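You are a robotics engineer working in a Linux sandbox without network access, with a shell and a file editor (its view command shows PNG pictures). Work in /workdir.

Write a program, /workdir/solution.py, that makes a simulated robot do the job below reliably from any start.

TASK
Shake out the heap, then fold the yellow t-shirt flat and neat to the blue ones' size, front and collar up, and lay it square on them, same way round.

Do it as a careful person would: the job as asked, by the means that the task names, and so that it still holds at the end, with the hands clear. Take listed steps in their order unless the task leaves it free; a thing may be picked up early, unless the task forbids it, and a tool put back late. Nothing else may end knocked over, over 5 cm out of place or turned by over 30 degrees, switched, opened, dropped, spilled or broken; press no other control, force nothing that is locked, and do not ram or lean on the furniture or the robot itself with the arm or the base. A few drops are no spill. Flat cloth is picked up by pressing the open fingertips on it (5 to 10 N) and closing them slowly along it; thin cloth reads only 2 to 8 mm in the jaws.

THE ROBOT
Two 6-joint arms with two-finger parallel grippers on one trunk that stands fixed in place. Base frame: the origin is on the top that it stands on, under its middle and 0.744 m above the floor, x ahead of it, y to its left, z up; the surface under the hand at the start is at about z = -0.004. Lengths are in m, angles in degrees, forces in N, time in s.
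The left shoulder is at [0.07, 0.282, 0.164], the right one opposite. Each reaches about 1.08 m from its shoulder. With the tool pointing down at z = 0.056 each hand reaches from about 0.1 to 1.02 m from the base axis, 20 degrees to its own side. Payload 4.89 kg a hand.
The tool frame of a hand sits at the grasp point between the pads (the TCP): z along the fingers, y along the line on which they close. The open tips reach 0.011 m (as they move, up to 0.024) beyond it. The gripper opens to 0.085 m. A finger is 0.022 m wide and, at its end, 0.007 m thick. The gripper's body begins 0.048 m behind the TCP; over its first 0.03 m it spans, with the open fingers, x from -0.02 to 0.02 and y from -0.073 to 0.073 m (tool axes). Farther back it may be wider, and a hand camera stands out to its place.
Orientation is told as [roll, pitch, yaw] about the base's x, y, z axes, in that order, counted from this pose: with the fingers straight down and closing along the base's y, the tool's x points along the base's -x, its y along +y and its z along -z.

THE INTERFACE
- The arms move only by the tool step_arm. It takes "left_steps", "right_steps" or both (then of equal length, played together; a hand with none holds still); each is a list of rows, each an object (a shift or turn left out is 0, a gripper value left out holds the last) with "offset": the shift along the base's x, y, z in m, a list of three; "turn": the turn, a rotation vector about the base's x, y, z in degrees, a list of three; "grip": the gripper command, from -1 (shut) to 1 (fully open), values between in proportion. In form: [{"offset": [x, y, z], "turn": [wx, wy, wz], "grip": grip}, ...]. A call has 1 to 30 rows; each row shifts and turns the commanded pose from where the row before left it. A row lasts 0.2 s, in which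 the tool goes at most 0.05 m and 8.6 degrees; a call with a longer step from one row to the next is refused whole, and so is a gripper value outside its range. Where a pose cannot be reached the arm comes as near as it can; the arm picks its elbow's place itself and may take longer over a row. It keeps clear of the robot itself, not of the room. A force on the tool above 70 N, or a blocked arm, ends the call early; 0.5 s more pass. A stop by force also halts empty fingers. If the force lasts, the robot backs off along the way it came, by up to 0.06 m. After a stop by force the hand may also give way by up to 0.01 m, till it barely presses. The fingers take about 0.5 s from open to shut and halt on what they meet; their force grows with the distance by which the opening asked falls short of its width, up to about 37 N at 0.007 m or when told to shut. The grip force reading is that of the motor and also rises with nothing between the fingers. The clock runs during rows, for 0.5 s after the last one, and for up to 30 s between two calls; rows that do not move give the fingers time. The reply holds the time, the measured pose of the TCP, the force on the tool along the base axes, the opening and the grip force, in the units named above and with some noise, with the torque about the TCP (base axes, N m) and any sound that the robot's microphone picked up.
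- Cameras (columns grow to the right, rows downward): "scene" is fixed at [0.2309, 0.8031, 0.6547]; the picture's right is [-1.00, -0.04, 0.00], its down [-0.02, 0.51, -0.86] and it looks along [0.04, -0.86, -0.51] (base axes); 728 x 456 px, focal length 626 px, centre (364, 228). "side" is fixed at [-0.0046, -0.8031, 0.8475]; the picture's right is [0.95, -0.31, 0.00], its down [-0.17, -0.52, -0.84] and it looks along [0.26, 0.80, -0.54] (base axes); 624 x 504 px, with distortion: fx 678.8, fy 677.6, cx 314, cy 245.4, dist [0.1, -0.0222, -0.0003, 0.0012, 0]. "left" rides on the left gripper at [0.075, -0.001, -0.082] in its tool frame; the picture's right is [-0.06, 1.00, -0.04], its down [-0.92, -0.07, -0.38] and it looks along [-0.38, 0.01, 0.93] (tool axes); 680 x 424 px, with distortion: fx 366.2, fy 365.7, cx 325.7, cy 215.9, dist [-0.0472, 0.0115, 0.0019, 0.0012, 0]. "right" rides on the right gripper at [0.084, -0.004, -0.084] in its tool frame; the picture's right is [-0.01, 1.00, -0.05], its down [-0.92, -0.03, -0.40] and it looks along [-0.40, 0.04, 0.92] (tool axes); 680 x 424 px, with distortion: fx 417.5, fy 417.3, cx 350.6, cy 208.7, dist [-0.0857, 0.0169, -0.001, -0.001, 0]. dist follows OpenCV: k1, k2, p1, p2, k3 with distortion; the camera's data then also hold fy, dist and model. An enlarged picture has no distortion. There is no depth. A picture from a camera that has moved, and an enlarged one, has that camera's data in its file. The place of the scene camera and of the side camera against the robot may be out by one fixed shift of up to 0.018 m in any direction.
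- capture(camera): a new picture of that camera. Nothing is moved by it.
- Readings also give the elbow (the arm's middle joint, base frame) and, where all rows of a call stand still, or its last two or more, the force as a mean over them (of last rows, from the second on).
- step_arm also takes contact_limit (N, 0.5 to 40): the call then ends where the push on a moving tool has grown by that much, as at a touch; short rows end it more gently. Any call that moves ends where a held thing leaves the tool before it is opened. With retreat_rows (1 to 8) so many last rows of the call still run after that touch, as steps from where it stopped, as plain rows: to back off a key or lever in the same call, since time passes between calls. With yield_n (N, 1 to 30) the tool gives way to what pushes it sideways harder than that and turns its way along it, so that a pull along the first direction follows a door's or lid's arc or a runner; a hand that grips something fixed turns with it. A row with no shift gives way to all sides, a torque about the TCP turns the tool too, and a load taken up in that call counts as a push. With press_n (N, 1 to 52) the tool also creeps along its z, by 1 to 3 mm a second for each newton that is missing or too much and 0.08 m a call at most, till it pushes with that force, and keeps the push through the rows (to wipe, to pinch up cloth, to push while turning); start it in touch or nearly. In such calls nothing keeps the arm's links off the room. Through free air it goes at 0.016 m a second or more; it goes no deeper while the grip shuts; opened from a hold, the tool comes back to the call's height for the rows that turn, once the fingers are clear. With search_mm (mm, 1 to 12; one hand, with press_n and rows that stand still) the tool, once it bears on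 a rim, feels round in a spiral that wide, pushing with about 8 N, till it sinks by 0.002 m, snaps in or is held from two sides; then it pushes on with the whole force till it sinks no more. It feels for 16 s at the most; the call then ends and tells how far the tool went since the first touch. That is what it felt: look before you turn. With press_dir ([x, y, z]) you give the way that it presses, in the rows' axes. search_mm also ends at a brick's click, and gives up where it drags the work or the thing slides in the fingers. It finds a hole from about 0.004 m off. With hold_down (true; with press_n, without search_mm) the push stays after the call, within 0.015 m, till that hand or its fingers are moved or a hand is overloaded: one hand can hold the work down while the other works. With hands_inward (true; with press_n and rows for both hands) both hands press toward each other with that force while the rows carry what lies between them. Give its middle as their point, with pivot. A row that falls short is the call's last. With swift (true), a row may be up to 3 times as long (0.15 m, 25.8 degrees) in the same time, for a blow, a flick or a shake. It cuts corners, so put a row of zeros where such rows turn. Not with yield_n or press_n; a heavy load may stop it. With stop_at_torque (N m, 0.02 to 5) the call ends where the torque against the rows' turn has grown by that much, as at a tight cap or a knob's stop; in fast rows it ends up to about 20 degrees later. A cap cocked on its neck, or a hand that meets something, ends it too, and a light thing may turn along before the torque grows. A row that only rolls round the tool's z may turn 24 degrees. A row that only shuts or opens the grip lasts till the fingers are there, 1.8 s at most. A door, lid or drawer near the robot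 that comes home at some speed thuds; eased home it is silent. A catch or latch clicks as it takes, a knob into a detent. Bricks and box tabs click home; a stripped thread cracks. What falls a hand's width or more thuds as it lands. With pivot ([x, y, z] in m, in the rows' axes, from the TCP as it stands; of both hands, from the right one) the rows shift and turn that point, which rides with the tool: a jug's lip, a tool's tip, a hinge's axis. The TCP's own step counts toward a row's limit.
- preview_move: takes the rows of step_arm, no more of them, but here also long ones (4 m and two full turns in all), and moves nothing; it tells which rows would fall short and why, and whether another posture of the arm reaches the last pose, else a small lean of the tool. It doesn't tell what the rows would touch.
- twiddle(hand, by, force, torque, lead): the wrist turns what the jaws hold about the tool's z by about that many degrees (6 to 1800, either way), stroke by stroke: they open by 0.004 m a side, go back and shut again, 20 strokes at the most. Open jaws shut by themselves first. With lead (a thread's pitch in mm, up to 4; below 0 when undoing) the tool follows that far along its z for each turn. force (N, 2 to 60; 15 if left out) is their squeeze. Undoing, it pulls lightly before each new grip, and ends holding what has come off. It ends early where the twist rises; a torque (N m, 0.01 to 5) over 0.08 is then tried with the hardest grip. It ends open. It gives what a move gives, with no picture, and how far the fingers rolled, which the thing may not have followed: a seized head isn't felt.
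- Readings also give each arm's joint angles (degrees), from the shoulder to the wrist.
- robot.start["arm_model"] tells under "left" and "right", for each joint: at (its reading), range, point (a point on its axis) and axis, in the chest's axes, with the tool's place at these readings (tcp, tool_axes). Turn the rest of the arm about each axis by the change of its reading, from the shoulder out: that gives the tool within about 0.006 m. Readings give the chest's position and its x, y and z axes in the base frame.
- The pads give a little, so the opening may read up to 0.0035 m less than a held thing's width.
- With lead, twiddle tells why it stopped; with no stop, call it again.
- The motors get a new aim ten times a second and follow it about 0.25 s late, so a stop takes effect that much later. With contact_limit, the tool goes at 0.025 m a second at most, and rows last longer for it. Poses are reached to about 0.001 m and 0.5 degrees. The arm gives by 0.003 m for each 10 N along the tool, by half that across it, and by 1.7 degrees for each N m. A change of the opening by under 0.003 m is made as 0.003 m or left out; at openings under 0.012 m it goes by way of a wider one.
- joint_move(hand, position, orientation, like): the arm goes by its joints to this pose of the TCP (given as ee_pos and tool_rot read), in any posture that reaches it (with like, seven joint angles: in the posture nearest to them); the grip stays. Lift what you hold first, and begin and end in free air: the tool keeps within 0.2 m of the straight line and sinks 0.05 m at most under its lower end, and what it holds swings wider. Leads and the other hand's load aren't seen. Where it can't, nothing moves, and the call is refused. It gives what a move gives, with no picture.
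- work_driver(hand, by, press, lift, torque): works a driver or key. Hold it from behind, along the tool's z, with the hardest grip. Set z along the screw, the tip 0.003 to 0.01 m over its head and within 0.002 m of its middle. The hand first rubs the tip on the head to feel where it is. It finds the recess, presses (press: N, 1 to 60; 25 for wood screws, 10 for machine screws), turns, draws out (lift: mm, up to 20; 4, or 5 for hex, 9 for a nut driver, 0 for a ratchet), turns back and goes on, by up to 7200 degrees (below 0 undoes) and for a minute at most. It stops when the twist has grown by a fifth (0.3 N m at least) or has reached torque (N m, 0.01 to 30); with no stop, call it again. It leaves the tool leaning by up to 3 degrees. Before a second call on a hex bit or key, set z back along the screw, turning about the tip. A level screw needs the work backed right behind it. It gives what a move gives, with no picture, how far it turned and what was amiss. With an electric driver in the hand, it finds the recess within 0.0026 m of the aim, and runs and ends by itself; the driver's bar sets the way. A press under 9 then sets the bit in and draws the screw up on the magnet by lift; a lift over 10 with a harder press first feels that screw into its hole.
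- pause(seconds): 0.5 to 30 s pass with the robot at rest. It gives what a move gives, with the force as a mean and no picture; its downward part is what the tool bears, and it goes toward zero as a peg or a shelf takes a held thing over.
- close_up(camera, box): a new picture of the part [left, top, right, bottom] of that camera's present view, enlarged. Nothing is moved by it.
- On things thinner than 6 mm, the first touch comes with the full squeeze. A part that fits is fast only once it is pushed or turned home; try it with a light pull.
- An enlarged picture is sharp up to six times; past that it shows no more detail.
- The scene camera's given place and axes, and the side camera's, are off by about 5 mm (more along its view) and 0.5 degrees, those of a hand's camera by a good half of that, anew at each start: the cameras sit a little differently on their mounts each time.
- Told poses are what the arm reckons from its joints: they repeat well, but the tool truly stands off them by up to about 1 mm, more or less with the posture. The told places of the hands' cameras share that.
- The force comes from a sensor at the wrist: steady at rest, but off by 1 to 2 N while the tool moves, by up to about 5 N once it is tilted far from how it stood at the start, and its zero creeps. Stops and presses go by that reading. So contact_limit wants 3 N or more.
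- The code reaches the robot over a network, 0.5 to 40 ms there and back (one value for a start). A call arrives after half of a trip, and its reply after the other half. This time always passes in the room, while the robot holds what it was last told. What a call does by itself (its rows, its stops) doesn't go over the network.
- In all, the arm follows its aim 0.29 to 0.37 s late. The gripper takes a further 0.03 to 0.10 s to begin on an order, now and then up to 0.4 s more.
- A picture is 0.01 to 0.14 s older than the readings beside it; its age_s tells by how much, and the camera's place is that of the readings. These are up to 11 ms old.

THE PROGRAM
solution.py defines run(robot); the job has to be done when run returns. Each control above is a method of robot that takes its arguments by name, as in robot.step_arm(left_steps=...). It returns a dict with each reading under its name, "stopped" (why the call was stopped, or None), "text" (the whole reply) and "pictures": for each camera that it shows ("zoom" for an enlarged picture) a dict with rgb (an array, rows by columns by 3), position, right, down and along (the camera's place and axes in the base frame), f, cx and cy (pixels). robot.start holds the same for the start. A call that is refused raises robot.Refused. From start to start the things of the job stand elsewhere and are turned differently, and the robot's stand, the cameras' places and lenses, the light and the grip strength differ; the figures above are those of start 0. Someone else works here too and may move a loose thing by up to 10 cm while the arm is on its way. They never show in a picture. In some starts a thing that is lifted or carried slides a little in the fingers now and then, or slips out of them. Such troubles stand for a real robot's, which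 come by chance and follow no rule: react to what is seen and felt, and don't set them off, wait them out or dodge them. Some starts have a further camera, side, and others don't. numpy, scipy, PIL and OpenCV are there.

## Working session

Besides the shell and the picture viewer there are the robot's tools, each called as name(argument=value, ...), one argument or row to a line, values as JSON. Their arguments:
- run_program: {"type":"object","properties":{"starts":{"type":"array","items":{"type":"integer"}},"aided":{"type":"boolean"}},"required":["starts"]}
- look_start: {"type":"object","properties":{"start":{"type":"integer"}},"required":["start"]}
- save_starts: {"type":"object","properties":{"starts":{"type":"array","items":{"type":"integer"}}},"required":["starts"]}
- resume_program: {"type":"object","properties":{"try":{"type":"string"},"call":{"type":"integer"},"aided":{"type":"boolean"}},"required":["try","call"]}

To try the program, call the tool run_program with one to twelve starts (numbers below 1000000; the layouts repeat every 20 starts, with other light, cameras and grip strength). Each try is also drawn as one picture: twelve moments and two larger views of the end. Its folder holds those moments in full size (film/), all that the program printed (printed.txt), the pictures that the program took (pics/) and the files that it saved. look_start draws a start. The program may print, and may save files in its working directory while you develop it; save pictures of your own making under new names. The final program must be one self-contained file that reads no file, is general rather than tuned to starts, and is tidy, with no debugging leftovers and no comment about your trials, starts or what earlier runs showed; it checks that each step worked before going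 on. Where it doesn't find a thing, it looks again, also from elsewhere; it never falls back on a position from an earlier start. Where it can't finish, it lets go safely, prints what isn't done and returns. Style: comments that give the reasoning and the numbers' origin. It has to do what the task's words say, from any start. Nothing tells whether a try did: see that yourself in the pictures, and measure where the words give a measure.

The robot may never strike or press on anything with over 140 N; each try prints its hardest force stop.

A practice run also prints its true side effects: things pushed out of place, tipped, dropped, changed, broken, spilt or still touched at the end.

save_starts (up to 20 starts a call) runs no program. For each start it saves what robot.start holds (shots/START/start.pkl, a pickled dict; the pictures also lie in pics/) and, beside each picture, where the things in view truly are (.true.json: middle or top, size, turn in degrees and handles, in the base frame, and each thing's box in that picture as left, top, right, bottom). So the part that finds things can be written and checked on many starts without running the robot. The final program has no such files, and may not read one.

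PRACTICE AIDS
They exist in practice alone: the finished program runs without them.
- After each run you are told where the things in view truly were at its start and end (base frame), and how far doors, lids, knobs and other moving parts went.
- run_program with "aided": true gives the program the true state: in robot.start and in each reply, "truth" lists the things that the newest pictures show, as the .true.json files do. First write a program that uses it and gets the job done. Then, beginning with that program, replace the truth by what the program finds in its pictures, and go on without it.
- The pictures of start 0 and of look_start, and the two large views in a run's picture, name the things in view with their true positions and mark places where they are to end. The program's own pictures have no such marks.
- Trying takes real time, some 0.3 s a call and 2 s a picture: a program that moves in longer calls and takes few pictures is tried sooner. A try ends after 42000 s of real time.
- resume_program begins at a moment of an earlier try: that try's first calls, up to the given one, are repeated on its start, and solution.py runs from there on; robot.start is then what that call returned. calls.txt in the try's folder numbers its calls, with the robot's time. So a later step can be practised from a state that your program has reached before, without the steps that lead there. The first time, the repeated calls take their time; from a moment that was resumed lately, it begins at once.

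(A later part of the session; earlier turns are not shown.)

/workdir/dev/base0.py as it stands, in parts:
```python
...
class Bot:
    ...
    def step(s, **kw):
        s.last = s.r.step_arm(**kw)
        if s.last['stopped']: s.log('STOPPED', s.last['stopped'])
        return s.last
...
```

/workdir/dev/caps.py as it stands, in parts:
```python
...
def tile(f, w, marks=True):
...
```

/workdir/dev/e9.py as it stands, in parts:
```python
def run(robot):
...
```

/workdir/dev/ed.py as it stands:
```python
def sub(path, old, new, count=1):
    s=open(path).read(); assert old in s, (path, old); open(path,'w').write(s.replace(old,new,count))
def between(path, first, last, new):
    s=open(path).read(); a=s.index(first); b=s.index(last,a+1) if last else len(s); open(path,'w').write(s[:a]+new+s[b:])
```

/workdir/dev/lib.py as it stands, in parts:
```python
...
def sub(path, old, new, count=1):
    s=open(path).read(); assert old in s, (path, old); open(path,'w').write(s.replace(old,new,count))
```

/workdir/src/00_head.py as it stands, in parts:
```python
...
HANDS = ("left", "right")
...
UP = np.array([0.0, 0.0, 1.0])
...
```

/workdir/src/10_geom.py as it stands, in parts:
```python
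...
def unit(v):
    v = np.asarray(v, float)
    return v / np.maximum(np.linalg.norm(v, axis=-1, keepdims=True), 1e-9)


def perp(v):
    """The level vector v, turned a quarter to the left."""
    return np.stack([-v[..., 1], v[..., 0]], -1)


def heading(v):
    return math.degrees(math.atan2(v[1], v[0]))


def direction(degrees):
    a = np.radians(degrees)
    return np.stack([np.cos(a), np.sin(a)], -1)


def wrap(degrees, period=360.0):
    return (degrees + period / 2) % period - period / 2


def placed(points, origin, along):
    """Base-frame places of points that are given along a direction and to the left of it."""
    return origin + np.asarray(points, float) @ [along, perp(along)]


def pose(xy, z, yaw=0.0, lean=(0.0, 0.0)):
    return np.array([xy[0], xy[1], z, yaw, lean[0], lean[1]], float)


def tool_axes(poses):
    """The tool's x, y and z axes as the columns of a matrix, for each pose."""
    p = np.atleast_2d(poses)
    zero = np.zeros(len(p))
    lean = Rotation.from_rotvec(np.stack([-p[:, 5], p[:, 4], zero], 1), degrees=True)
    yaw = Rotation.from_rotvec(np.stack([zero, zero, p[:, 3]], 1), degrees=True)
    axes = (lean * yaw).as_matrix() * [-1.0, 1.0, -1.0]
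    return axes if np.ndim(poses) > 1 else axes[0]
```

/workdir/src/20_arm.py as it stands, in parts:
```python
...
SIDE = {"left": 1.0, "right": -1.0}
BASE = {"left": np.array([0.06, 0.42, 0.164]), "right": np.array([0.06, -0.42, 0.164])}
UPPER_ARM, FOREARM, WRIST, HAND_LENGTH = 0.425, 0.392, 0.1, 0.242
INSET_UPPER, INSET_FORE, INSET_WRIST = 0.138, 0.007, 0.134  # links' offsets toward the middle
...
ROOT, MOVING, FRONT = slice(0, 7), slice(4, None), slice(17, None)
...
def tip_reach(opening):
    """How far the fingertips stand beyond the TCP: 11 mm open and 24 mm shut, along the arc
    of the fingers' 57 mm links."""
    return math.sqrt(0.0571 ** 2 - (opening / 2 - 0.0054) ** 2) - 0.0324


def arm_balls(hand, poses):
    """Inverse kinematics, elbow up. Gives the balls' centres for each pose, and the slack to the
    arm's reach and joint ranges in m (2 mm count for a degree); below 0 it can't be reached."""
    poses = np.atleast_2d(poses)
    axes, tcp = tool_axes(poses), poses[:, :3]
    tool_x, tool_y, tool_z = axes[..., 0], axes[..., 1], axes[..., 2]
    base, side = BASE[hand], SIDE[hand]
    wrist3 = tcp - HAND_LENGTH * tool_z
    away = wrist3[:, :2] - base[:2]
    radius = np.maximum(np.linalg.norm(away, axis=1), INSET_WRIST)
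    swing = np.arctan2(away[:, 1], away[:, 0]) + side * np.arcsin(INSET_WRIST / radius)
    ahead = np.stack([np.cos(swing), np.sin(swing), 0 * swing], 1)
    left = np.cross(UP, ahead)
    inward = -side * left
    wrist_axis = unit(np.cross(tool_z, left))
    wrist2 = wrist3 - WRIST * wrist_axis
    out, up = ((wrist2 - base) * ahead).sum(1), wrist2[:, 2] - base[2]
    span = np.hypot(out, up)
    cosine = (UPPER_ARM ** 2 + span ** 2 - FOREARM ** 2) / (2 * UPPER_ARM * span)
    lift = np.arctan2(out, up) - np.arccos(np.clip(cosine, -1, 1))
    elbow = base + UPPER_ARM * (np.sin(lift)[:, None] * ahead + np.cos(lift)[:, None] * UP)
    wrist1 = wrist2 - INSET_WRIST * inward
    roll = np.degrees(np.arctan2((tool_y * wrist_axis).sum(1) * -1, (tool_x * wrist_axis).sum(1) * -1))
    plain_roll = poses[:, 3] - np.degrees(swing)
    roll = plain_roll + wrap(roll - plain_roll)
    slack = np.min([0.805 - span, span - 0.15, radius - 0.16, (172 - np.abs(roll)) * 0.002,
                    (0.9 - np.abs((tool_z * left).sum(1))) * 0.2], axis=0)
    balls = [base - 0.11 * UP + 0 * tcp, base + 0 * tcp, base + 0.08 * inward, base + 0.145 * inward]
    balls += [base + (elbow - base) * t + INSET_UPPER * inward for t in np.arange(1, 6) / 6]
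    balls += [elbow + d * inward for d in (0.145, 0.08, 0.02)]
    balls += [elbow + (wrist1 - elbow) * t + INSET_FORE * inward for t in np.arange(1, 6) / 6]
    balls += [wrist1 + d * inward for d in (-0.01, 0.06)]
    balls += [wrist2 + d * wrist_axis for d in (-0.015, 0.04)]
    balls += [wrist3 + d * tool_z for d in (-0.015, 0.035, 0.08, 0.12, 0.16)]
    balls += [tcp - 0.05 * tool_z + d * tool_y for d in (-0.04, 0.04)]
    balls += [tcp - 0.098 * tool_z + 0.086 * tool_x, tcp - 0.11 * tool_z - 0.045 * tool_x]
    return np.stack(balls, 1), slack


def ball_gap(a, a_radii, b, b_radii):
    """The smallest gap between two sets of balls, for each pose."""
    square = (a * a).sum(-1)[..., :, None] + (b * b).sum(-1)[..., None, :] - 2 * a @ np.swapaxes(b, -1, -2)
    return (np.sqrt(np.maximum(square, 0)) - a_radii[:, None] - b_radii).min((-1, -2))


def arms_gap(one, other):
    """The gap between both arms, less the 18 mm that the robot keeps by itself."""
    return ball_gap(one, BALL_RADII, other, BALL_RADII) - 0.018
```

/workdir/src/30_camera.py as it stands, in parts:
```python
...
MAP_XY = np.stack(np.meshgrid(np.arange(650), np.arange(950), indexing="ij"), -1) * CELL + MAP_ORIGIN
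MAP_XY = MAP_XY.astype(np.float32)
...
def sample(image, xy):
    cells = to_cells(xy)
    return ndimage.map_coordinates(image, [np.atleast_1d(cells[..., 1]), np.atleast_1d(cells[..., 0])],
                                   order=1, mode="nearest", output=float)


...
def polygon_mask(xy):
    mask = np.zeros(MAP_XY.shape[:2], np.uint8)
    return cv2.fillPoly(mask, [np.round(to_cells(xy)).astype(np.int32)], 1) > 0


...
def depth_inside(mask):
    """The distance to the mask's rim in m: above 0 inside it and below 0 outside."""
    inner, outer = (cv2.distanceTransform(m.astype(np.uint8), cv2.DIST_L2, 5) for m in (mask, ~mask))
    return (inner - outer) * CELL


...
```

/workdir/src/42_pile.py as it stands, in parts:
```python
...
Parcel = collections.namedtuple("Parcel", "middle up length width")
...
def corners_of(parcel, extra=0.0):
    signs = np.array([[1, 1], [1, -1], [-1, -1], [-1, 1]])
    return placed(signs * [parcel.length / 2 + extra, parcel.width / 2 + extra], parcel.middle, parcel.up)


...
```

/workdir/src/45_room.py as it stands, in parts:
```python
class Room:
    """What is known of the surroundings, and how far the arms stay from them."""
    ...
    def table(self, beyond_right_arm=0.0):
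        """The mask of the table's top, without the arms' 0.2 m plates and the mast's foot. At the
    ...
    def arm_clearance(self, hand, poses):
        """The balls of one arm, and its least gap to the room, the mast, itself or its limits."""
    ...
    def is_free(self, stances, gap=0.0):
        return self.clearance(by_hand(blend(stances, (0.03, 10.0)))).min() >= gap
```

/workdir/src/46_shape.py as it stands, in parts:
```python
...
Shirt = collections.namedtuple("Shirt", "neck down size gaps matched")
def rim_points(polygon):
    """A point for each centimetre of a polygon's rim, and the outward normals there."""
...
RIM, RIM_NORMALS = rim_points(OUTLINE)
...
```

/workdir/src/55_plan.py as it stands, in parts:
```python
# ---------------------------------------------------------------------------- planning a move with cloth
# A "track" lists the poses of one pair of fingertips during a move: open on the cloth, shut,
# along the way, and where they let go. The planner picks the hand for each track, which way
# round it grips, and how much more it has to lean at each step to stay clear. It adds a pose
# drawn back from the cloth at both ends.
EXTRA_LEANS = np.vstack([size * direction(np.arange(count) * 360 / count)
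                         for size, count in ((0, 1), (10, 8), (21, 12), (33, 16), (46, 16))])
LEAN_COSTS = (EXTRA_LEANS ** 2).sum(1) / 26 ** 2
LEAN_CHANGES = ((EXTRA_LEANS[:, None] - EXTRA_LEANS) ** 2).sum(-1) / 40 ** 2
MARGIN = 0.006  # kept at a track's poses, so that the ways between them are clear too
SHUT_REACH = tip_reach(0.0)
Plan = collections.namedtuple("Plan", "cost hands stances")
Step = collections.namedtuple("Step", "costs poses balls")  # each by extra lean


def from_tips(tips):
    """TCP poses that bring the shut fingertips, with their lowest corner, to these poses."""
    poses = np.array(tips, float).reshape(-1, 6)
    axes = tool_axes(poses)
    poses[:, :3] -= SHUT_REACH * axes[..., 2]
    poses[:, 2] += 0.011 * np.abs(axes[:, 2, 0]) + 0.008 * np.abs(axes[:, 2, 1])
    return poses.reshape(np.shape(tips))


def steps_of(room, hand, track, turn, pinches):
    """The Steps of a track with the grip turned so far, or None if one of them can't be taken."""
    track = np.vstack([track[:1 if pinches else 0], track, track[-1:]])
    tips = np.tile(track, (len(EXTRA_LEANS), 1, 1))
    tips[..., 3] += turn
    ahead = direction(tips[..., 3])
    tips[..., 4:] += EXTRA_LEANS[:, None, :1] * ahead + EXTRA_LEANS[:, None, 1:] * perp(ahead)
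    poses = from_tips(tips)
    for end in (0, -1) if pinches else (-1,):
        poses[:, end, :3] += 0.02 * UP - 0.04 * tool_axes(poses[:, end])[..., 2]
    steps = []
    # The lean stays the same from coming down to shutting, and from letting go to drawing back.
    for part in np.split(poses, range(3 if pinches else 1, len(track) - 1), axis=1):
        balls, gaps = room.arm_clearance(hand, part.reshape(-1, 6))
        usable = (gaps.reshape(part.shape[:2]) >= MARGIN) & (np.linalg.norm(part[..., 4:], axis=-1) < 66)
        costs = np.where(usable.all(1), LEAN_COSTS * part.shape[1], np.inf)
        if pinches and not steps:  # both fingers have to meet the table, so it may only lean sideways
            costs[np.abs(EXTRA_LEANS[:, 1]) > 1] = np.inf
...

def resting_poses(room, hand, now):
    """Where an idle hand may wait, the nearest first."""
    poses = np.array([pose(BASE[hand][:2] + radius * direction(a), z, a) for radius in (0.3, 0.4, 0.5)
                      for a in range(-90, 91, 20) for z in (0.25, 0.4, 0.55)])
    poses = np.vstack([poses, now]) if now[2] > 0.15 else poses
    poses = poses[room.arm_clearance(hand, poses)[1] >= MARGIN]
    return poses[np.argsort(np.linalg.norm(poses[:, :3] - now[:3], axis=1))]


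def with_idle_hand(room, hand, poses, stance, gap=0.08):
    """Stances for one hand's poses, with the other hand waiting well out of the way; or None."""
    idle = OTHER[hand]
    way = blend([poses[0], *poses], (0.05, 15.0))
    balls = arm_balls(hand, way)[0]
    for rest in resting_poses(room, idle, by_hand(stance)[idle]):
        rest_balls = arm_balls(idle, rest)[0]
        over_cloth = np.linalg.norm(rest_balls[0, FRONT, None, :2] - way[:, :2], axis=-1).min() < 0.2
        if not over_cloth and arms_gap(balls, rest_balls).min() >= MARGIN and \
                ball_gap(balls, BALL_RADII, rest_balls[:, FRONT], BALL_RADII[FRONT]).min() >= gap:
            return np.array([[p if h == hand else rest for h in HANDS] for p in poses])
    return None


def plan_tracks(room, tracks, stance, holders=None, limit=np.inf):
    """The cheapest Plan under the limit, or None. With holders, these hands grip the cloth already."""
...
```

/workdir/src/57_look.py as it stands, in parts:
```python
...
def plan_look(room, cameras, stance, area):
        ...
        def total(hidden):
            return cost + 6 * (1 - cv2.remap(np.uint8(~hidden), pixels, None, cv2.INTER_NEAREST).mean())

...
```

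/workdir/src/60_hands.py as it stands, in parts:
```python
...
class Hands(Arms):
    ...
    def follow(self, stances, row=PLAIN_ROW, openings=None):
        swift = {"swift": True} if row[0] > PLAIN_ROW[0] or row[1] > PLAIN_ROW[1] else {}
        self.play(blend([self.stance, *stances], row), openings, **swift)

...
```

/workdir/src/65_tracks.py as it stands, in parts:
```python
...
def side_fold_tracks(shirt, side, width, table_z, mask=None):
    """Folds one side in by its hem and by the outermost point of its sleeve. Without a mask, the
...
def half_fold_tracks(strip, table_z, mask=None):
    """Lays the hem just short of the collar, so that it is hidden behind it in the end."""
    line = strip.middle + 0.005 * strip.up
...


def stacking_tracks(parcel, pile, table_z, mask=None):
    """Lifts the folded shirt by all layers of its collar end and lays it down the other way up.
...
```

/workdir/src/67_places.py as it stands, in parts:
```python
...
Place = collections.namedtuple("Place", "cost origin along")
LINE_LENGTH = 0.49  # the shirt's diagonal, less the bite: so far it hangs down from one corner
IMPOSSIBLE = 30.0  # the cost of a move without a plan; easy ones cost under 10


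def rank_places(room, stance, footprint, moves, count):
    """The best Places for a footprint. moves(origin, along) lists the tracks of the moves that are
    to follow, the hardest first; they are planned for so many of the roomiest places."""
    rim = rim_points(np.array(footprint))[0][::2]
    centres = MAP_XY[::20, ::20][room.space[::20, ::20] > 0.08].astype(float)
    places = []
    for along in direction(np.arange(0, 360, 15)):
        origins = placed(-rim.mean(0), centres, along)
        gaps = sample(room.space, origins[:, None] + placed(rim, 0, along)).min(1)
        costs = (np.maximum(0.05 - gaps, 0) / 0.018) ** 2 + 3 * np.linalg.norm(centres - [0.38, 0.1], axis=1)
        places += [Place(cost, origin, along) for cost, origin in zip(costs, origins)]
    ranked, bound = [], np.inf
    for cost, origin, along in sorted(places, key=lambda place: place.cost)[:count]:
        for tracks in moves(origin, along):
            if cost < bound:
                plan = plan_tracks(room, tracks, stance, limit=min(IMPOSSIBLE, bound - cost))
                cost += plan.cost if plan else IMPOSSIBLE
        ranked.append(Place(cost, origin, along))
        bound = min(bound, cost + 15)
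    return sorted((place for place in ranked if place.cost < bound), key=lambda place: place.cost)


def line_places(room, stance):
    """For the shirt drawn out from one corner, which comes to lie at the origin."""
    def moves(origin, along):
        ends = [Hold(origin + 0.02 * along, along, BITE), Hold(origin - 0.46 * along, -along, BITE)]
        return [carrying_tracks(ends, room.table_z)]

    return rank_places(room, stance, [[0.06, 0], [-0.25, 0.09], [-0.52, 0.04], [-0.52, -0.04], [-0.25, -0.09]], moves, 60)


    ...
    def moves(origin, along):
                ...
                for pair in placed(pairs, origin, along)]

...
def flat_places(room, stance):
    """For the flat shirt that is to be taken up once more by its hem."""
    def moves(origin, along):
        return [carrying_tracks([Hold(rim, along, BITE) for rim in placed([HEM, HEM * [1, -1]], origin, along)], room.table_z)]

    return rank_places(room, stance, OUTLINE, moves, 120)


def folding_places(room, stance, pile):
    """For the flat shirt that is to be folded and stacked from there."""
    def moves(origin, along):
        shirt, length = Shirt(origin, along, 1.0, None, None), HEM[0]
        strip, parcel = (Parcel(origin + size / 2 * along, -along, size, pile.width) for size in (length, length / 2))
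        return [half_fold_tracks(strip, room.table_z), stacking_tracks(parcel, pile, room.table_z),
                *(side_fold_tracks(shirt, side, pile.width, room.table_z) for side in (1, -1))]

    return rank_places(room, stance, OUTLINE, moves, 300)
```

View /workdir/my/m.png

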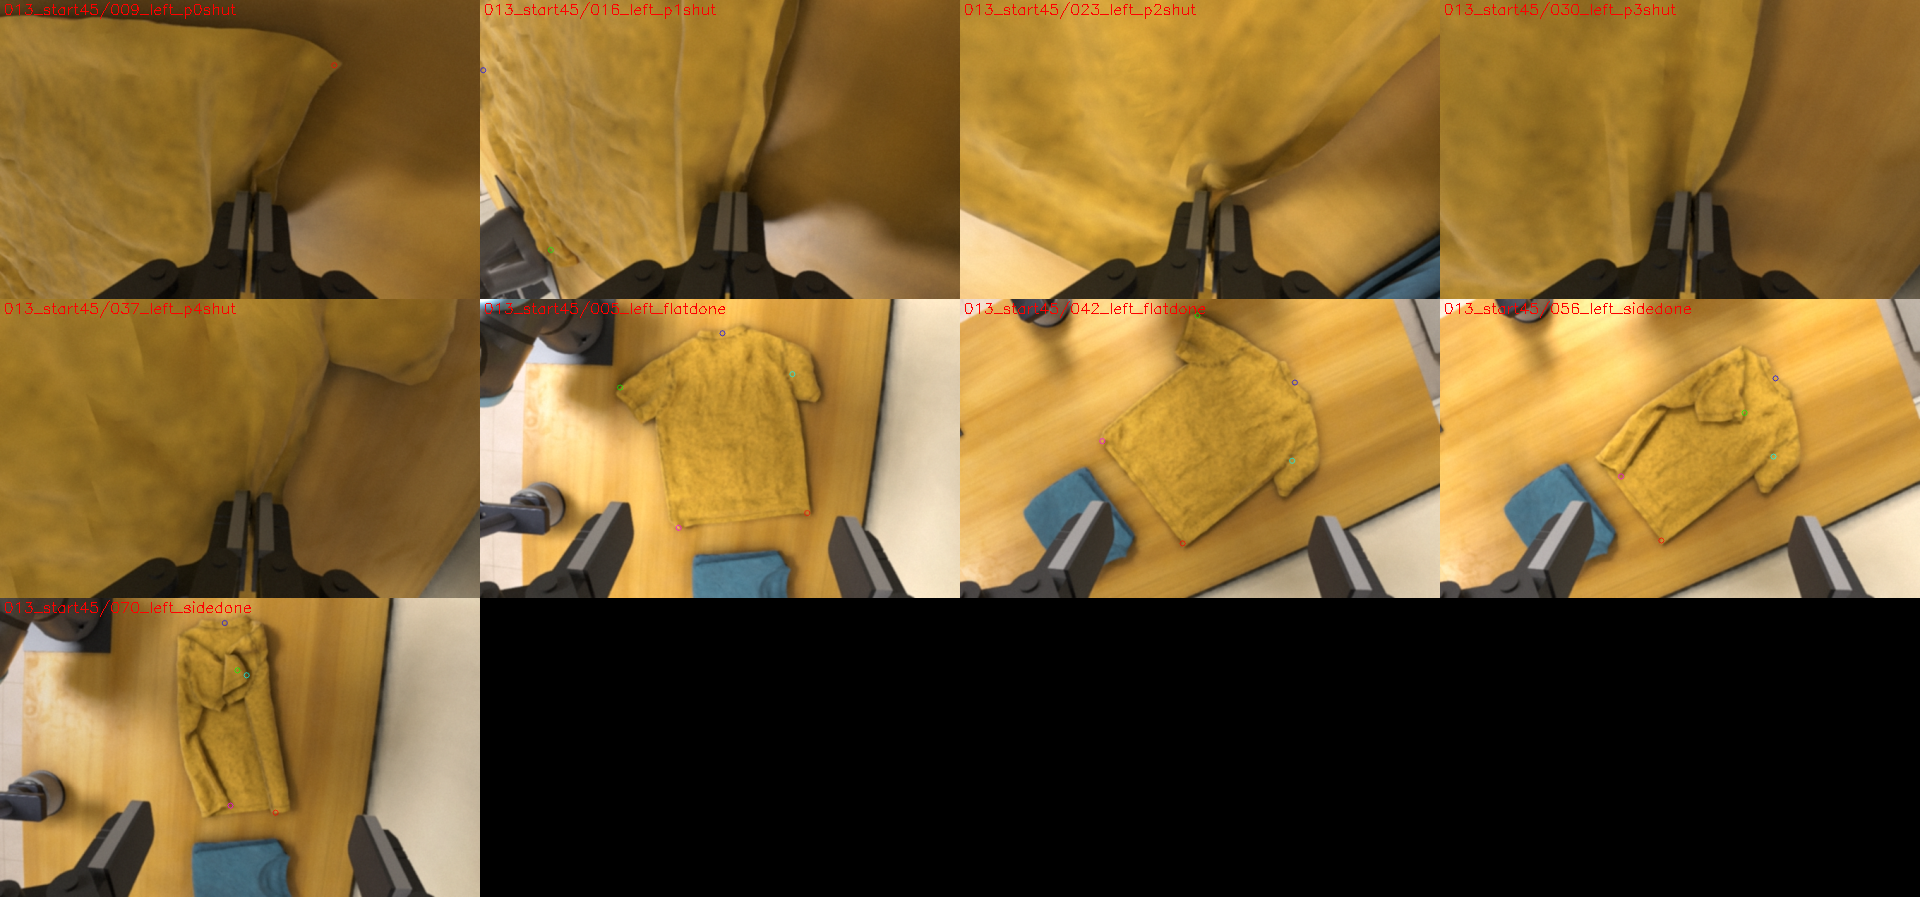

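```bash
cd /workdir && python3 - <<'EOF'
exec(open('dev/ed.py').read())
sub('src/57_look.py','cost + 6 * (1','cost + 20 * (1')
between('src/55_plan.py','# A "track"','def resting_poses','''# A "track" lists the poses of one pair of fingertips during a move: open on the cloth, shut,
# along the way, and where they let go. The planner picks the hand for each track, which way
# round it grips, and the lean at each step that is nearest to the track's and keeps the arms
# clear. It adds a pose drawn back from the cloth at both ends.
LEANS = np.vstack([size * direction(np.arange(count) * 360 / count)  # sideways, and toward the outer finger
                   for size, count in ((0, 1), (10, 8), (20, 12), (33, 16), (46, 16), (60, 16))])
LEAN_CHANGES = ((LEANS[:, None] - LEANS) ** 2).sum(-1) / 40 ** 2
# Both fingertips have to be near the table to pinch, so the hand may hardly lean along its jaws.
PINCH_COSTS = np.where((LEANS[:, 1] > -21) & (LEANS[:, 1] < 18) & (np.abs(LEANS[:, 0]) < 47), (LEANS[:, 1] / 12) ** 2, np.inf)
MARGIN = 0.006  # kept at a track's poses, so that the ways between them are clear too
SHUT_REACH = tip_reach(0.0)
Plan = collections.namedtuple("Plan", "cost hands stances")
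Step = collections.namedtuple("Step", "costs poses balls")  # each by lean


def from_tips(tips, openings=0.0):
    """TCP poses that bring the fingertips, with their lowest corner, to these poses."""
    poses = np.array(tips, float)
    axes = tool_axes(poses.reshape(-1, 6)).reshape(*poses.shape[:-1], 3, 3)
    poses[..., :3] -= SHUT_REACH * axes[..., 2]
    poses[..., 2] += 0.011 * np.abs(axes[..., 2, 0]) + (0.007 + openings / 2) * np.abs(axes[..., 2, 1])
    return poses


def steps_of(room, hand, track, turn, pinches):
    """The Steps of a track with the grip turned so far, or None if one of them can't be taken."""
    openings = np.zeros(len(track) + 1 + pinches)
    openings[:2] = 2 * np.linalg.norm(track[1, :2] - track[0, :2]) * pinches
    track = np.vstack([track[:int(pinches)], track, track[-1:]])
    tips = np.tile(track, (len(LEANS), 1, 1))
    tips[..., 3] += turn
    sideways = direction(track[:, 3])
    tips[..., 4:] = LEANS[:, None, :1] * sideways + LEANS[:, None, 1:] * perp(sideways)
    misses = ((tips[..., 4:] - track[:, 4:]) ** 2).sum(-1) / 30 ** 2
    poses = from_tips(tips, openings)
    for end in (0, -1) if pinches else (-1,):
        poses[:, end, :3] += 0.02 * UP - 0.03 * tool_axes(poses[:, end])[..., 2]
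    steps = []
    # The lean stays the same from coming down to shutting, and from letting go to drawing back.
    for part in np.split(np.arange(len(track)), range(3 if pinches else 1, len(track) - 1)):
        balls, gaps = room.arm_clearance(hand, poses[:, part].reshape(-1, 6))
        costs = np.where(gaps.reshape(len(LEANS), -1).min(1) >= MARGIN, misses[:, part].sum(1), np.inf)
        costs += PINCH_COSTS if pinches and not steps else 0
        if np.isinf(costs.min()):
            return None
        steps.append(Step(costs, poses[:, part], balls.reshape(len(LEANS), len(part), -1, 3)))
    return steps


def pair_up(room, left_steps, right_steps, limit):
    """Cheap leans that keep the arms apart, found step by step: (cost, stances), or None."""
    total, stances, before = 0.0, [], None
    for left, right in zip(left_steps, right_steps):
        costs = left.costs[:, None] + right.costs
        changes = LEAN_CHANGES[before[0]][:, None] + LEAN_CHANGES[before[1]] if before else 0.0
        order = np.argsort(np.where(total + costs < limit, costs + changes, np.inf), axis=None)
        order = order[:(total + costs < limit).sum()]

        def apart():
            for batch in np.split(order, [1, 40, 250, 800]):
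                i, j = np.unravel_index(batch, costs.shape)
                clear = arms_gap(left.balls[i], right.balls[j]).min(1) >= MARGIN
                yield from list(zip(i[clear], j[clear]))[:16:2]

        for before in apart():
            part = np.stack([left.poses[before[0]], right.poses[before[1]]], 1)
            if not stances or room.is_free([stances[-1], part[0]]):
                break
        else:
            return None
        total += costs[before]
        stances += list(part)
    return total, np.array(stances)


''')
EOF
cat > dev/t16.py <<'EOF'
exec(open('/workdir/dev/lib.py').read())
L=pickle.load(open('dev/layouts.pkl','rb'))
st=np.array([[0.4,0.3,0.3,0,0,0],[0.4,-0.2,0.3,0,0,0.]])
def room_of(k):
    a,dist,le,P=L[k]; P=Parcel(*P); room=Room(direction(a),dist); room.left_edge=le; room.space=depth_inside(room.table()&~polygon_mask(corners_of(P))); return room,P
for k in [int(a) for a in sys.argv[1:]]:
    room,P=room_of(k); C=[]; t=time.time()
    for c in MAP_XY[::20,::20][room.space[::20,::20]>0.08].astype(float):
        for th in range(0,360,15):
            al=direction(th); o=c-0.21*al; C.append((-sample(room.space,placed(RIM,o,al)).min(),tuple(c),th))
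    R=[]
    for g,c,th in sorted(C)[:120]:
        al=direction(th); o=np.array(c)-0.21*al
        shirt=Shirt(o,al,1,None,None); strip,parcel=(Parcel(o+s/2*al,-al,s,P.width) for s in (0.42,0.21))
        def cost(tr):
            p=plan_tracks(room,tr,st); return round(p.cost) if p else 99
        s=[side_fold_tracks(shirt,sd,P.width,0) for sd in (1,-1)]
        r=[cost(half_fold_tracks(strip,0)),cost(stacking_tracks(parcel,P,0))]
        for x in s:
            a=cost(x); r.append(a if a<99 else min(99,30+cost(x[:1])+cost(x[1:])))
        R.append((sum(r),round(-g,3),np.round(c,2).tolist(),th,r))
    print(k,round(time.time()-t),'feasible counts',[(np.array([x[4] for x in R])[:,i]<99).sum().item() for i in range(4)])
    for x in sorted(R)[:7]: print('   ',*x)
EOF
python3 dev/t16.py 1 2 4 > /tmp/a.txt & python3 dev/t16.py 8 14 16; wait; cat /tmp/a.txt
```

```text
8 37 feasible counts [56, 61, 57, 56]
    16 0.035 [0.26, 0.01] 105 [5, 6, 3, 2]
    17 0.043 [0.3, 0.05] 105 [5, 5, 6, 1]
    19 0.006 [0.26, 0.01] 90 [8, 4, 5, 2]
    22 0.005 [0.22, -0.03] 90 [9, 9, 3, 1]
    25 0.027 [0.26, 0.05] 105 [10, 5, 7, 3]
    53 0.026 [0.3, 0.09] 195 [19, 15, 3, 16]
    62 0.004 [0.3, 0.09] 225 [28, 15, 3, 16]
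14 45 feasible counts [101, 100, 102, 104]
    21 0.058 [0.38, 0.21] 75 [3, 14, 2, 2]
    24 0.058 [0.38, 0.17] 75 [3, 15, 4, 2]
    25 0.014 [0.38, 0.13] 60 [4, 14, 4, 3]
    25 0.031 [0.34, 0.21] 60 [3, 14, 6, 2]
    25 0.044 [0.38, 0.25] 75 [5, 15, 3, 2]
    26 0.03 [0.38, 0.17] 0 [7, 15, 2, 2]
    26 0.034 [0.38, 0.17] 60 [3, 14, 5, 4]
16 46 feasible counts [115, 111, 118, 118]
    21 0.043 [0.42, 0.13] 60 [3, 16, 1, 1]
    25 0.069 [0.42, 0.17] 60 [3, 16, 5, 1]
    25 0.077 [0.38, 0.21] 75 [4, 17, 2, 2]
    26 0.06 [0.38, 0.17] 60 [3, 17, 5, 1]
    26 0.069 [0.38, 0.17] 75 [4, 16, 4, 2]
    27 0.031 [0.34, 0.21] 60 [3, 16, 6, 2]
    27 0.032 [0.38, 0.09] 315 [9, 14, 1, 3]
1 26 feasible counts [50, 40, 42, 37]
    25 -0.034 [0.26, 0.25] 60 [5, 5, 9, 6]
    33 -0.009 [0.3, 0.21] 210 [11, 15, 3, 4]
    40 -0.02 [0.26, 0.17] 210 [15, 16, 5, 4]
    44 -0.032 [0.3, 0.29] 225 [13, 18, 5, 8]
    115 -0.042 [0.26, 0.25] 75 [7, 5, 99, 4]
    121 -0.033 [0.3, 0.17] 0 [9, 99, 10, 3]
    121 -0.028 [0.3, 0.25] 60 [7, 5, 10, 99]
2 45 feasible counts [118, 101, 119, 119]
    14 0.061 [0.42, 0.01] 0 [2, 10, 1, 1]
    14 0.067 [0.42, 0.13] 15 [2, 10, 1, 1]
    14 0.069 [0.42, 0.09] 15 [2, 10, 1, 1]
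    14 0.078 [0.42, 0.05] 0 [2, 10, 1, 1]
    14 0.079 [0.42, 0.09] 75 [2, 10, 1, 1]
    14 0.095 [0.38, 0.05] 0 [3, 10, 0, 1]
    15 0.064 [0.42, 0.21] 75 [3, 10, 1, 1]
4 39 feasible counts [98, 66, 93, 96]
    21 0.011 [0.3, 0.21] 60 [5, 4, 8, 4]
    22 0.03 [0.3, 0.17] 60 [7, 5, 7, 3]
    24 0.037 [0.3, 0.09] 105 [11, 4, 5, 4]
    25 0.022 [0.3, 0.09] 60 [8, 9, 6, 2]
    26 0.038 [0.3, 0.13] 60 [7, 8, 8, 3]
    27 0.01 [0.3, 0.17] 75 [7, 5, 11, 4]
    27 0.01 [0.34, 0.09] 345 [16, 6, 3, 2]
```

```bash
cd /workdir && cat > dev/t17.py <<'EOF'
exec(open('/workdir/dev/lib.py').read())
import cProfile, pstats
L=pickle.load(open('dev/layouts.pkl','rb'))
st=np.array([[0.4,0.3,0.3,0,0,0],[0.4,-0.2,0.3,0,0,0.]])
def room_of(k):
    a,dist,le,P=L[k]; P=Parcel(*P); room=Room(direction(a),dist); room.left_edge=le; room.space=depth_inside(room.table()&~polygon_mask(corners_of(P))); return room,P
room,P=room_of(int(sys.argv[1]))
cProfile.run('R=folding_places(room,st,P)','/tmp/p'); pstats.Stats('/tmp/p').sort_stats('cumtime').print_stats(22)
print([(round(float(p.cost)),round(heading(p.along))) for p in R[:30]])
EOF
python3 dev/t17.py 14 | cut -c1-150
```

```text
Mon Jan  4 19:52:52 2027    /tmp/p

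         19166005 function calls in 65.973 seconds

   Ordered by: cumulative time
   List reduced from 165 to 22 due to restriction <22>

   ncalls  tottime  percall  cumtime  percall filename:lineno(function)
        1    0.000    0.000   65.989   65.989 {built-in method builtins.exec}
        1    0.000    0.000   65.989   65.989 <string>:1(<module>)
        1    0.000    0.000   65.989   65.989 /workdir/src/67_places.py:62(folding_places)
        1    0.036    0.036   65.989   65.989 /workdir/src/67_places.py:11(rank_places)
      739    0.129    0.000   65.662    0.089 /workdir/src/55_plan.py:101(plan_tracks)
    46574    1.872    0.000   36.571    0.001 /workdir/src/45_room.py:21(arm_clearance)
     2405    0.503    0.000   33.537    0.014 /workdir/src/55_plan.py:52(pair_up)
   130505   25.595    0.000   32.424    0.000 /workdir/src/20_arm.py:65(ball_gap)
     7110    0.024    0.000   31.743    0.004 /workdir/src/55_plan.py:115(<genexpr>)
     4730    0.960    0.000   31.720    0.007 /workdir/src/55_plan.py:27(steps_of)
    46574    8.337    0.000   21.095    0.000 /workdir/src/20_arm.py:26(arm_balls)
    21891    0.798    0.000   20.343    0.001 /workdir/src/55_plan.py:61(apart)
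    37357    0.177    0.000   19.826    0.001 /workdir/src/20_arm.py:71(arms_gap)
    10904    0.050    0.000   12.075    0.001 /workdir/src/45_room.py:39(is_free)
    10904    0.055    0.000   11.342    0.001 /workdir/src/45_room.py:34(clearance)
    32712    0.029    0.000   10.699    0.000 /workdir/src/45_room.py:36(<genexpr>)
    60764    7.543    0.000    8.381    0.000 /workdir/src/10_geom.py:38(tool_axes)
  1069177    8.020    0.000    8.020    0.000 {method 'reduce' of 'numpy.ufunc' objects}
   486176    0.213    0.000    5.793    0.000 {method 'sum' of 'numpy.ndarray' objects}
     4730    0.161    0.000    3.155    0.001 /workdir/src/55_plan.py:18(from_tips)


[(23, 75), (23, 75), (26, 60), (26, 75), (27, 75), (28, 75), (28, 60), (28, 0), (28, 60), (29, 60), (29, 75), (30, 45), (31, -150), (31, -150), (31, 6
```

```bash
cd /workdir && python3 - <<'EOF'
exec(open('dev/ed.py').read())
between('src/20_arm.py','def ball_gap','def arms_gap','''def ball_gap(a, a_radii, b, b_radii):
    """The smallest gap between two sets of balls, for each pose. For a distance d and summed radii
    r it takes (d * d - r * r) / 2r, which is one matrix product, and is true for small gaps."""
    one, other = np.ones((*a.shape[:-1], 6), np.float32), np.ones((*b.shape[:-1], 6), np.float32)
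    one[..., :3], one[..., 3], one[..., 4] = a, a_radii, np.vecdot(a, a) - a_radii ** 2
    other[..., :3], other[..., 3], other[..., 5] = -2 * b, -2 * b_radii, np.vecdot(b, b) - b_radii ** 2
    gaps = one @ np.ascontiguousarray(np.swapaxes(other, -1, -2))
    gaps *= np.float32(0.5 / (a_radii[:, None] + b_radii))
    return gaps.min((-1, -2))


''')
between('src/10_geom.py','def tool_axes',None,'''def tool_axes(poses):
    """The tool's x, y and z axes as the columns of a matrix, for each pose."""
    poses = np.asarray(poses, float)
    lean = np.radians(np.linalg.norm(poses[..., 4:], axis=-1, keepdims=True))
    wrist = np.concatenate([np.sin(lean) * unit(poses[..., 4:]), np.cos(lean)], -1)
    axes = np.zeros((*poses.shape[:-1], 3, 3))
    axes[..., :2, 0], axes[..., :2, 1], axes[..., 2, 2] = -direction(poses[..., 3]), direction(poses[..., 3] + 90), 1
    # Leaning is the same as mirroring in the level plane, and then in the one that leans half as far.
    normal = unit(wrist + UP)[..., None]
    return axes - 2 * normal * (np.swapaxes(normal, -1, -2) @ axes)


''')
sub('src/55_plan.py','tool_axes(poses.reshape(-1, 6)).reshape(*poses.shape[:-1], 3, 3)','tool_axes(poses)')
sub('src/55_plan.py','BALL_RADII[FRONT]).min() >= gap','BALL_RADII[FRONT] + gap).min() >= 0')
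between('src/20_arm.py','def arm_balls','def ball_gap','''def arm_balls(hand, poses):
    """Inverse kinematics, elbow up. Gives the balls' centres for each pose, and the slack to the
    arm's reach and joint ranges in m (2 mm count for a degree); below 0 it can't be reached."""
    poses = np.atleast_2d(poses)
    tcp, (tool_x, tool_y, tool_z) = poses[:, :3], np.moveaxis(tool_axes(poses), -1, 0)
    base, side = BASE[hand] + 0 * tcp, SIDE[hand]
    wrist3 = tcp - HAND_LENGTH * tool_z
    away = (wrist3 - base).T
    radius = np.maximum(np.hypot(away[0], away[1]), INSET_WRIST)
    swing = np.arctan2(away[1], away[0]) + side * np.arcsin(INSET_WRIST / radius)
    ahead = np.stack([np.cos(swing), np.sin(swing), 0 * swing], 1)
    inward = side * ahead[:, [1, 0, 2]] * [1, -1, 0]
    wrist_axis = side * unit(np.cross(inward, tool_z))
    wrist2 = wrist3 - WRIST * wrist_axis
    out, up = np.vecdot(wrist2 - base, ahead), wrist2[:, 2] - base[:, 2]
    span = np.hypot(out, up)
    cosine = (UPPER_ARM ** 2 + span ** 2 - FOREARM ** 2) / (2 * UPPER_ARM * span)
    lift = (np.arctan2(out, up) - np.arccos(np.clip(cosine, -1, 1)))[:, None]
    elbow = base + UPPER_ARM * (np.sin(lift) * ahead + np.cos(lift) * UP)
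    wrist1 = wrist2 - INSET_WRIST * inward
    roll = np.degrees(np.arctan2(-np.vecdot(tool_y, wrist_axis), -np.vecdot(tool_x, wrist_axis)))
    plain_roll = poses[:, 3] - np.degrees(swing)
    roll = plain_roll + wrap(roll - plain_roll)
    slack = np.min([0.805 - span, span - 0.15, radius - 0.16, (172 - np.abs(roll)) * 0.002,
                    (0.9 - np.abs(np.vecdot(tool_z, inward))) * 0.2], axis=0)
    # Each row of balls: where it starts, its direction, and how far along that they lie.
    rows = [(base, UP + 0 * tcp, [-0.11, 0]), (base, inward, [0.08, 0.145]),
            (base + INSET_UPPER * inward, elbow - base, np.arange(1, 6) / 6), (elbow, inward, [0.145, 0.08, 0.02]),
            (elbow + INSET_FORE * inward, wrist1 - elbow, np.arange(1, 6) / 6), (wrist1, inward, [-0.01, 0.06]),
            (wrist2, wrist_axis, [-0.015, 0.04]), (wrist3, tool_z, [-0.015, 0.035, 0.08, 0.12, 0.16]),
            (tcp - 0.05 * tool_z, tool_y, [-0.04, 0.04]),
            (tcp - 0.098 * tool_z, tool_x, [0.086]), (tcp - 0.11 * tool_z, tool_x, [-0.045])]
    balls = np.concatenate([start + np.reshape(steps, (-1, 1, 1)) * along for start, along, steps in rows])
    return balls.swapaxes(0, 1), slack


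''')
between('src/55_plan.py','    steps = []\n','def pair_up','''    balls, gaps = room.arm_clearance(hand, poses.reshape(-1, 6))
    balls, costs = balls.reshape(*misses.shape, -1, 3), np.where(gaps.reshape(misses.shape) >= MARGIN, misses, np.inf)
    costs[:, 0] += PINCH_COSTS if pinches else 0
    # The lean stays the same from coming down to shutting, and from letting go to drawing back.
    parts = np.split(np.arange(len(track)), range(3 if pinches else 1, len(track) - 1))
    steps = [Step(costs[:, part].sum(1), poses[:, part], balls[:, part]) for part in parts]
    return steps if all(np.isfinite(step.costs.min()) for step in steps) else None


''')
between('src/67_places.py','def rank_places','def line_places','''def rank_places(room, stance, footprint, moves, rounds=1):
    """Good Places for a footprint, the best first. moves(origin, along) lists the tracks of the
    moves that are to follow. They are planned for the roomiest places of each direction, and in
    further rounds for places near the best ones."""
    rim = rim_points(np.array(footprint))[0][::2]
    middle, random = rim.mean(0), np.random.default_rng(0)

    def crowding(centres, turn):
        gaps = sample(room.space, centres[..., None, :] + placed(rim - middle, 0, direction(turn))).min(-1)
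        return (np.maximum(0.05 - gaps, 0) / 0.02) ** 2 + 3 * np.linalg.norm(centres - WORK_MIDDLE, axis=-1)

    def cost_of(spot, bound):
        cost, along = crowding(spot[:2], spot[2]), direction(spot[2])
        for tracks in moves(placed(-middle, spot[:2], along), along):
            plan = cost < bound and plan_tracks(room, tracks, stance, limit=min(IMPOSSIBLE, bound - cost))
            cost += plan.cost if plan else IMPOSSIBLE
        return cost

    centres = MAP_XY[::20, ::20][room.space[::20, ::20] > 0.08].astype(float)
    spots = np.array([[*centre, turn] for turn in range(0, 360, 15) for centre in centres[np.argsort(crowding(centres, turn))[:2]]])
    costs, scatter = [], np.array([0.025, 0.025, 7.0])  # about how closely the shirt can be laid
    for _ in range(rounds):
        for spot in spots[len(costs):]:
            costs.append(cost_of(spot, min(costs, default=np.inf) + 15))
        best = np.repeat(spots[np.argsort(costs)[:10]], 3, axis=0)
        spots = np.vstack([spots, best + scatter * random.normal(size=best.shape)])
    # A place is only as good as its neighbours, since the shirt may land on any of them.
    spots, costs = spots[:len(costs)], np.minimum(costs, min(costs) + IMPOSSIBLE)
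    near = np.exp(-((wrap(spots[:, None] - spots) / scatter) ** 2).sum(-1))
    means = near @ costs / near.sum(1)
    return [Place(means[i], placed(-middle, spots[i, :2], direction(spots[i, 2])), direction(spots[i, 2]))
            for i in np.argsort(means) if costs[i] < costs.min() + 15]


''')
s=open('src/67_places.py').read()
s=s.replace('moves, 60)','moves)').replace('moves, 120)','moves)').replace('moves, 300)','moves, 4)').replace("IMPOSSIBLE = 30.0","WORK_MIDDLE = np.array([0.38, 0.05])  # both hands reach there equally well\nIMPOSSIBLE = 30.0")
open('src/67_places.py','w').write(s)
EOF
python3 - <<'EOF'
exec(open('/workdir/dev/lib.py').read())
G={}
for f in ('00_head','10_geom','20_arm'): exec(open(f'/workdir/old/src_a/{f}.py').read(),G)
p=np.random.default_rng(0).normal(size=(50,6))*[.1,.1,.1,60,20,20]+[.4,0,.2,0,0,0]
print(abs(tool_axes(p)-G['tool_axes'](p)).max(), abs(tool_axes(p[0])-G['tool_axes'](p[0])).max(), [abs(arm_balls(h,p)[i]-G['arm_balls'](h,p)[i]).max() for h in HANDS for i in (0,1)])
EOF
python3 dev/t17.py 14 | cut -c1-150 | grep -v "^$" | head -30
```

```text
5.551115123125783e-16 1.1102230246251565e-16 [np.float64(2.220446049250313e-16), np.float64(1.1102230246251565e-16), np.float64(3.885780586188048e-16), np.float64(2.220446049250313e-16)]
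Mon Jan  4 19:54:59 2027    /tmp/p
         11529405 function calls (11529403 primitive calls) in 22.144 seconds
   Ordered by: cumulative time
   List reduced from 183 to 22 due to restriction <22>
   ncalls  tottime  percall  cumtime  percall filename:lineno(function)
        1    0.000    0.000   22.152   22.152 {built-in method builtins.exec}
        1    0.000    0.000   22.152   22.152 <string>:1(<module>)
        1    0.000    0.000   22.152   22.152 /workdir/src/67_places.py:75(folding_places)
        1    0.002    0.002   22.152   22.152 /workdir/src/67_places.py:12(rank_places)
      138    0.014    0.000   22.128    0.160 /workdir/src/67_places.py:23(cost_of)
      478    0.065    0.000   21.989    0.046 /workdir/src/55_plan.py:98(plan_tracks)
     1808    0.290    0.000   14.306    0.008 /workdir/src/55_plan.py:49(pair_up)
    25132    0.995    0.000   13.213    0.001 /workdir/src/45_room.py:21(arm_clearance)
    10807    0.037    0.000    9.208    0.001 /workdir/src/45_room.py:39(is_free)
    10807    0.042    0.000    8.642    0.001 /workdir/src/45_room.py:34(clearance)
    25132    3.619    0.000    8.536    0.000 /workdir/src/20_arm.py:26(arm_balls)
    32421    0.023    0.000    8.216    0.000 /workdir/src/45_room.py:36(<genexpr>)
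     5278    0.012    0.000    7.477    0.001 /workdir/src/55_plan.py:112(<genexpr>)
     3518    0.745    0.000    7.465    0.002 /workdir/src/55_plan.py:27(steps_of)
    79654    5.125    0.000    6.726    0.000 /workdir/src/20_arm.py:62(ball_gap)
    19545    1.169    0.000    4.444    0.000 /workdir/src/55_plan.py:58(apart)
    29390    0.054    0.000    3.481    0.000 /workdir/src/20_arm.py:73(arms_gap)
    35686    1.158    0.000    3.079    0.000 /workdir/src/10_geom.py:38(tool_axes)
   466054    1.724    0.000    1.724    0.000 {method 'reduce' of 'numpy.ufunc' objects}
   205951    0.089    0.000    1.196    0.000 {method 'min' of 'numpy.ndarray' objects}
[(24, 72), (24, 71), (24, 72), (24, 75), (25, 69), (25, 71), (25, 66), (25, 69), (25, 73), (26, 75), (26, 78), (26, 67), (26, 79), (26, 70), (26, 66),
```

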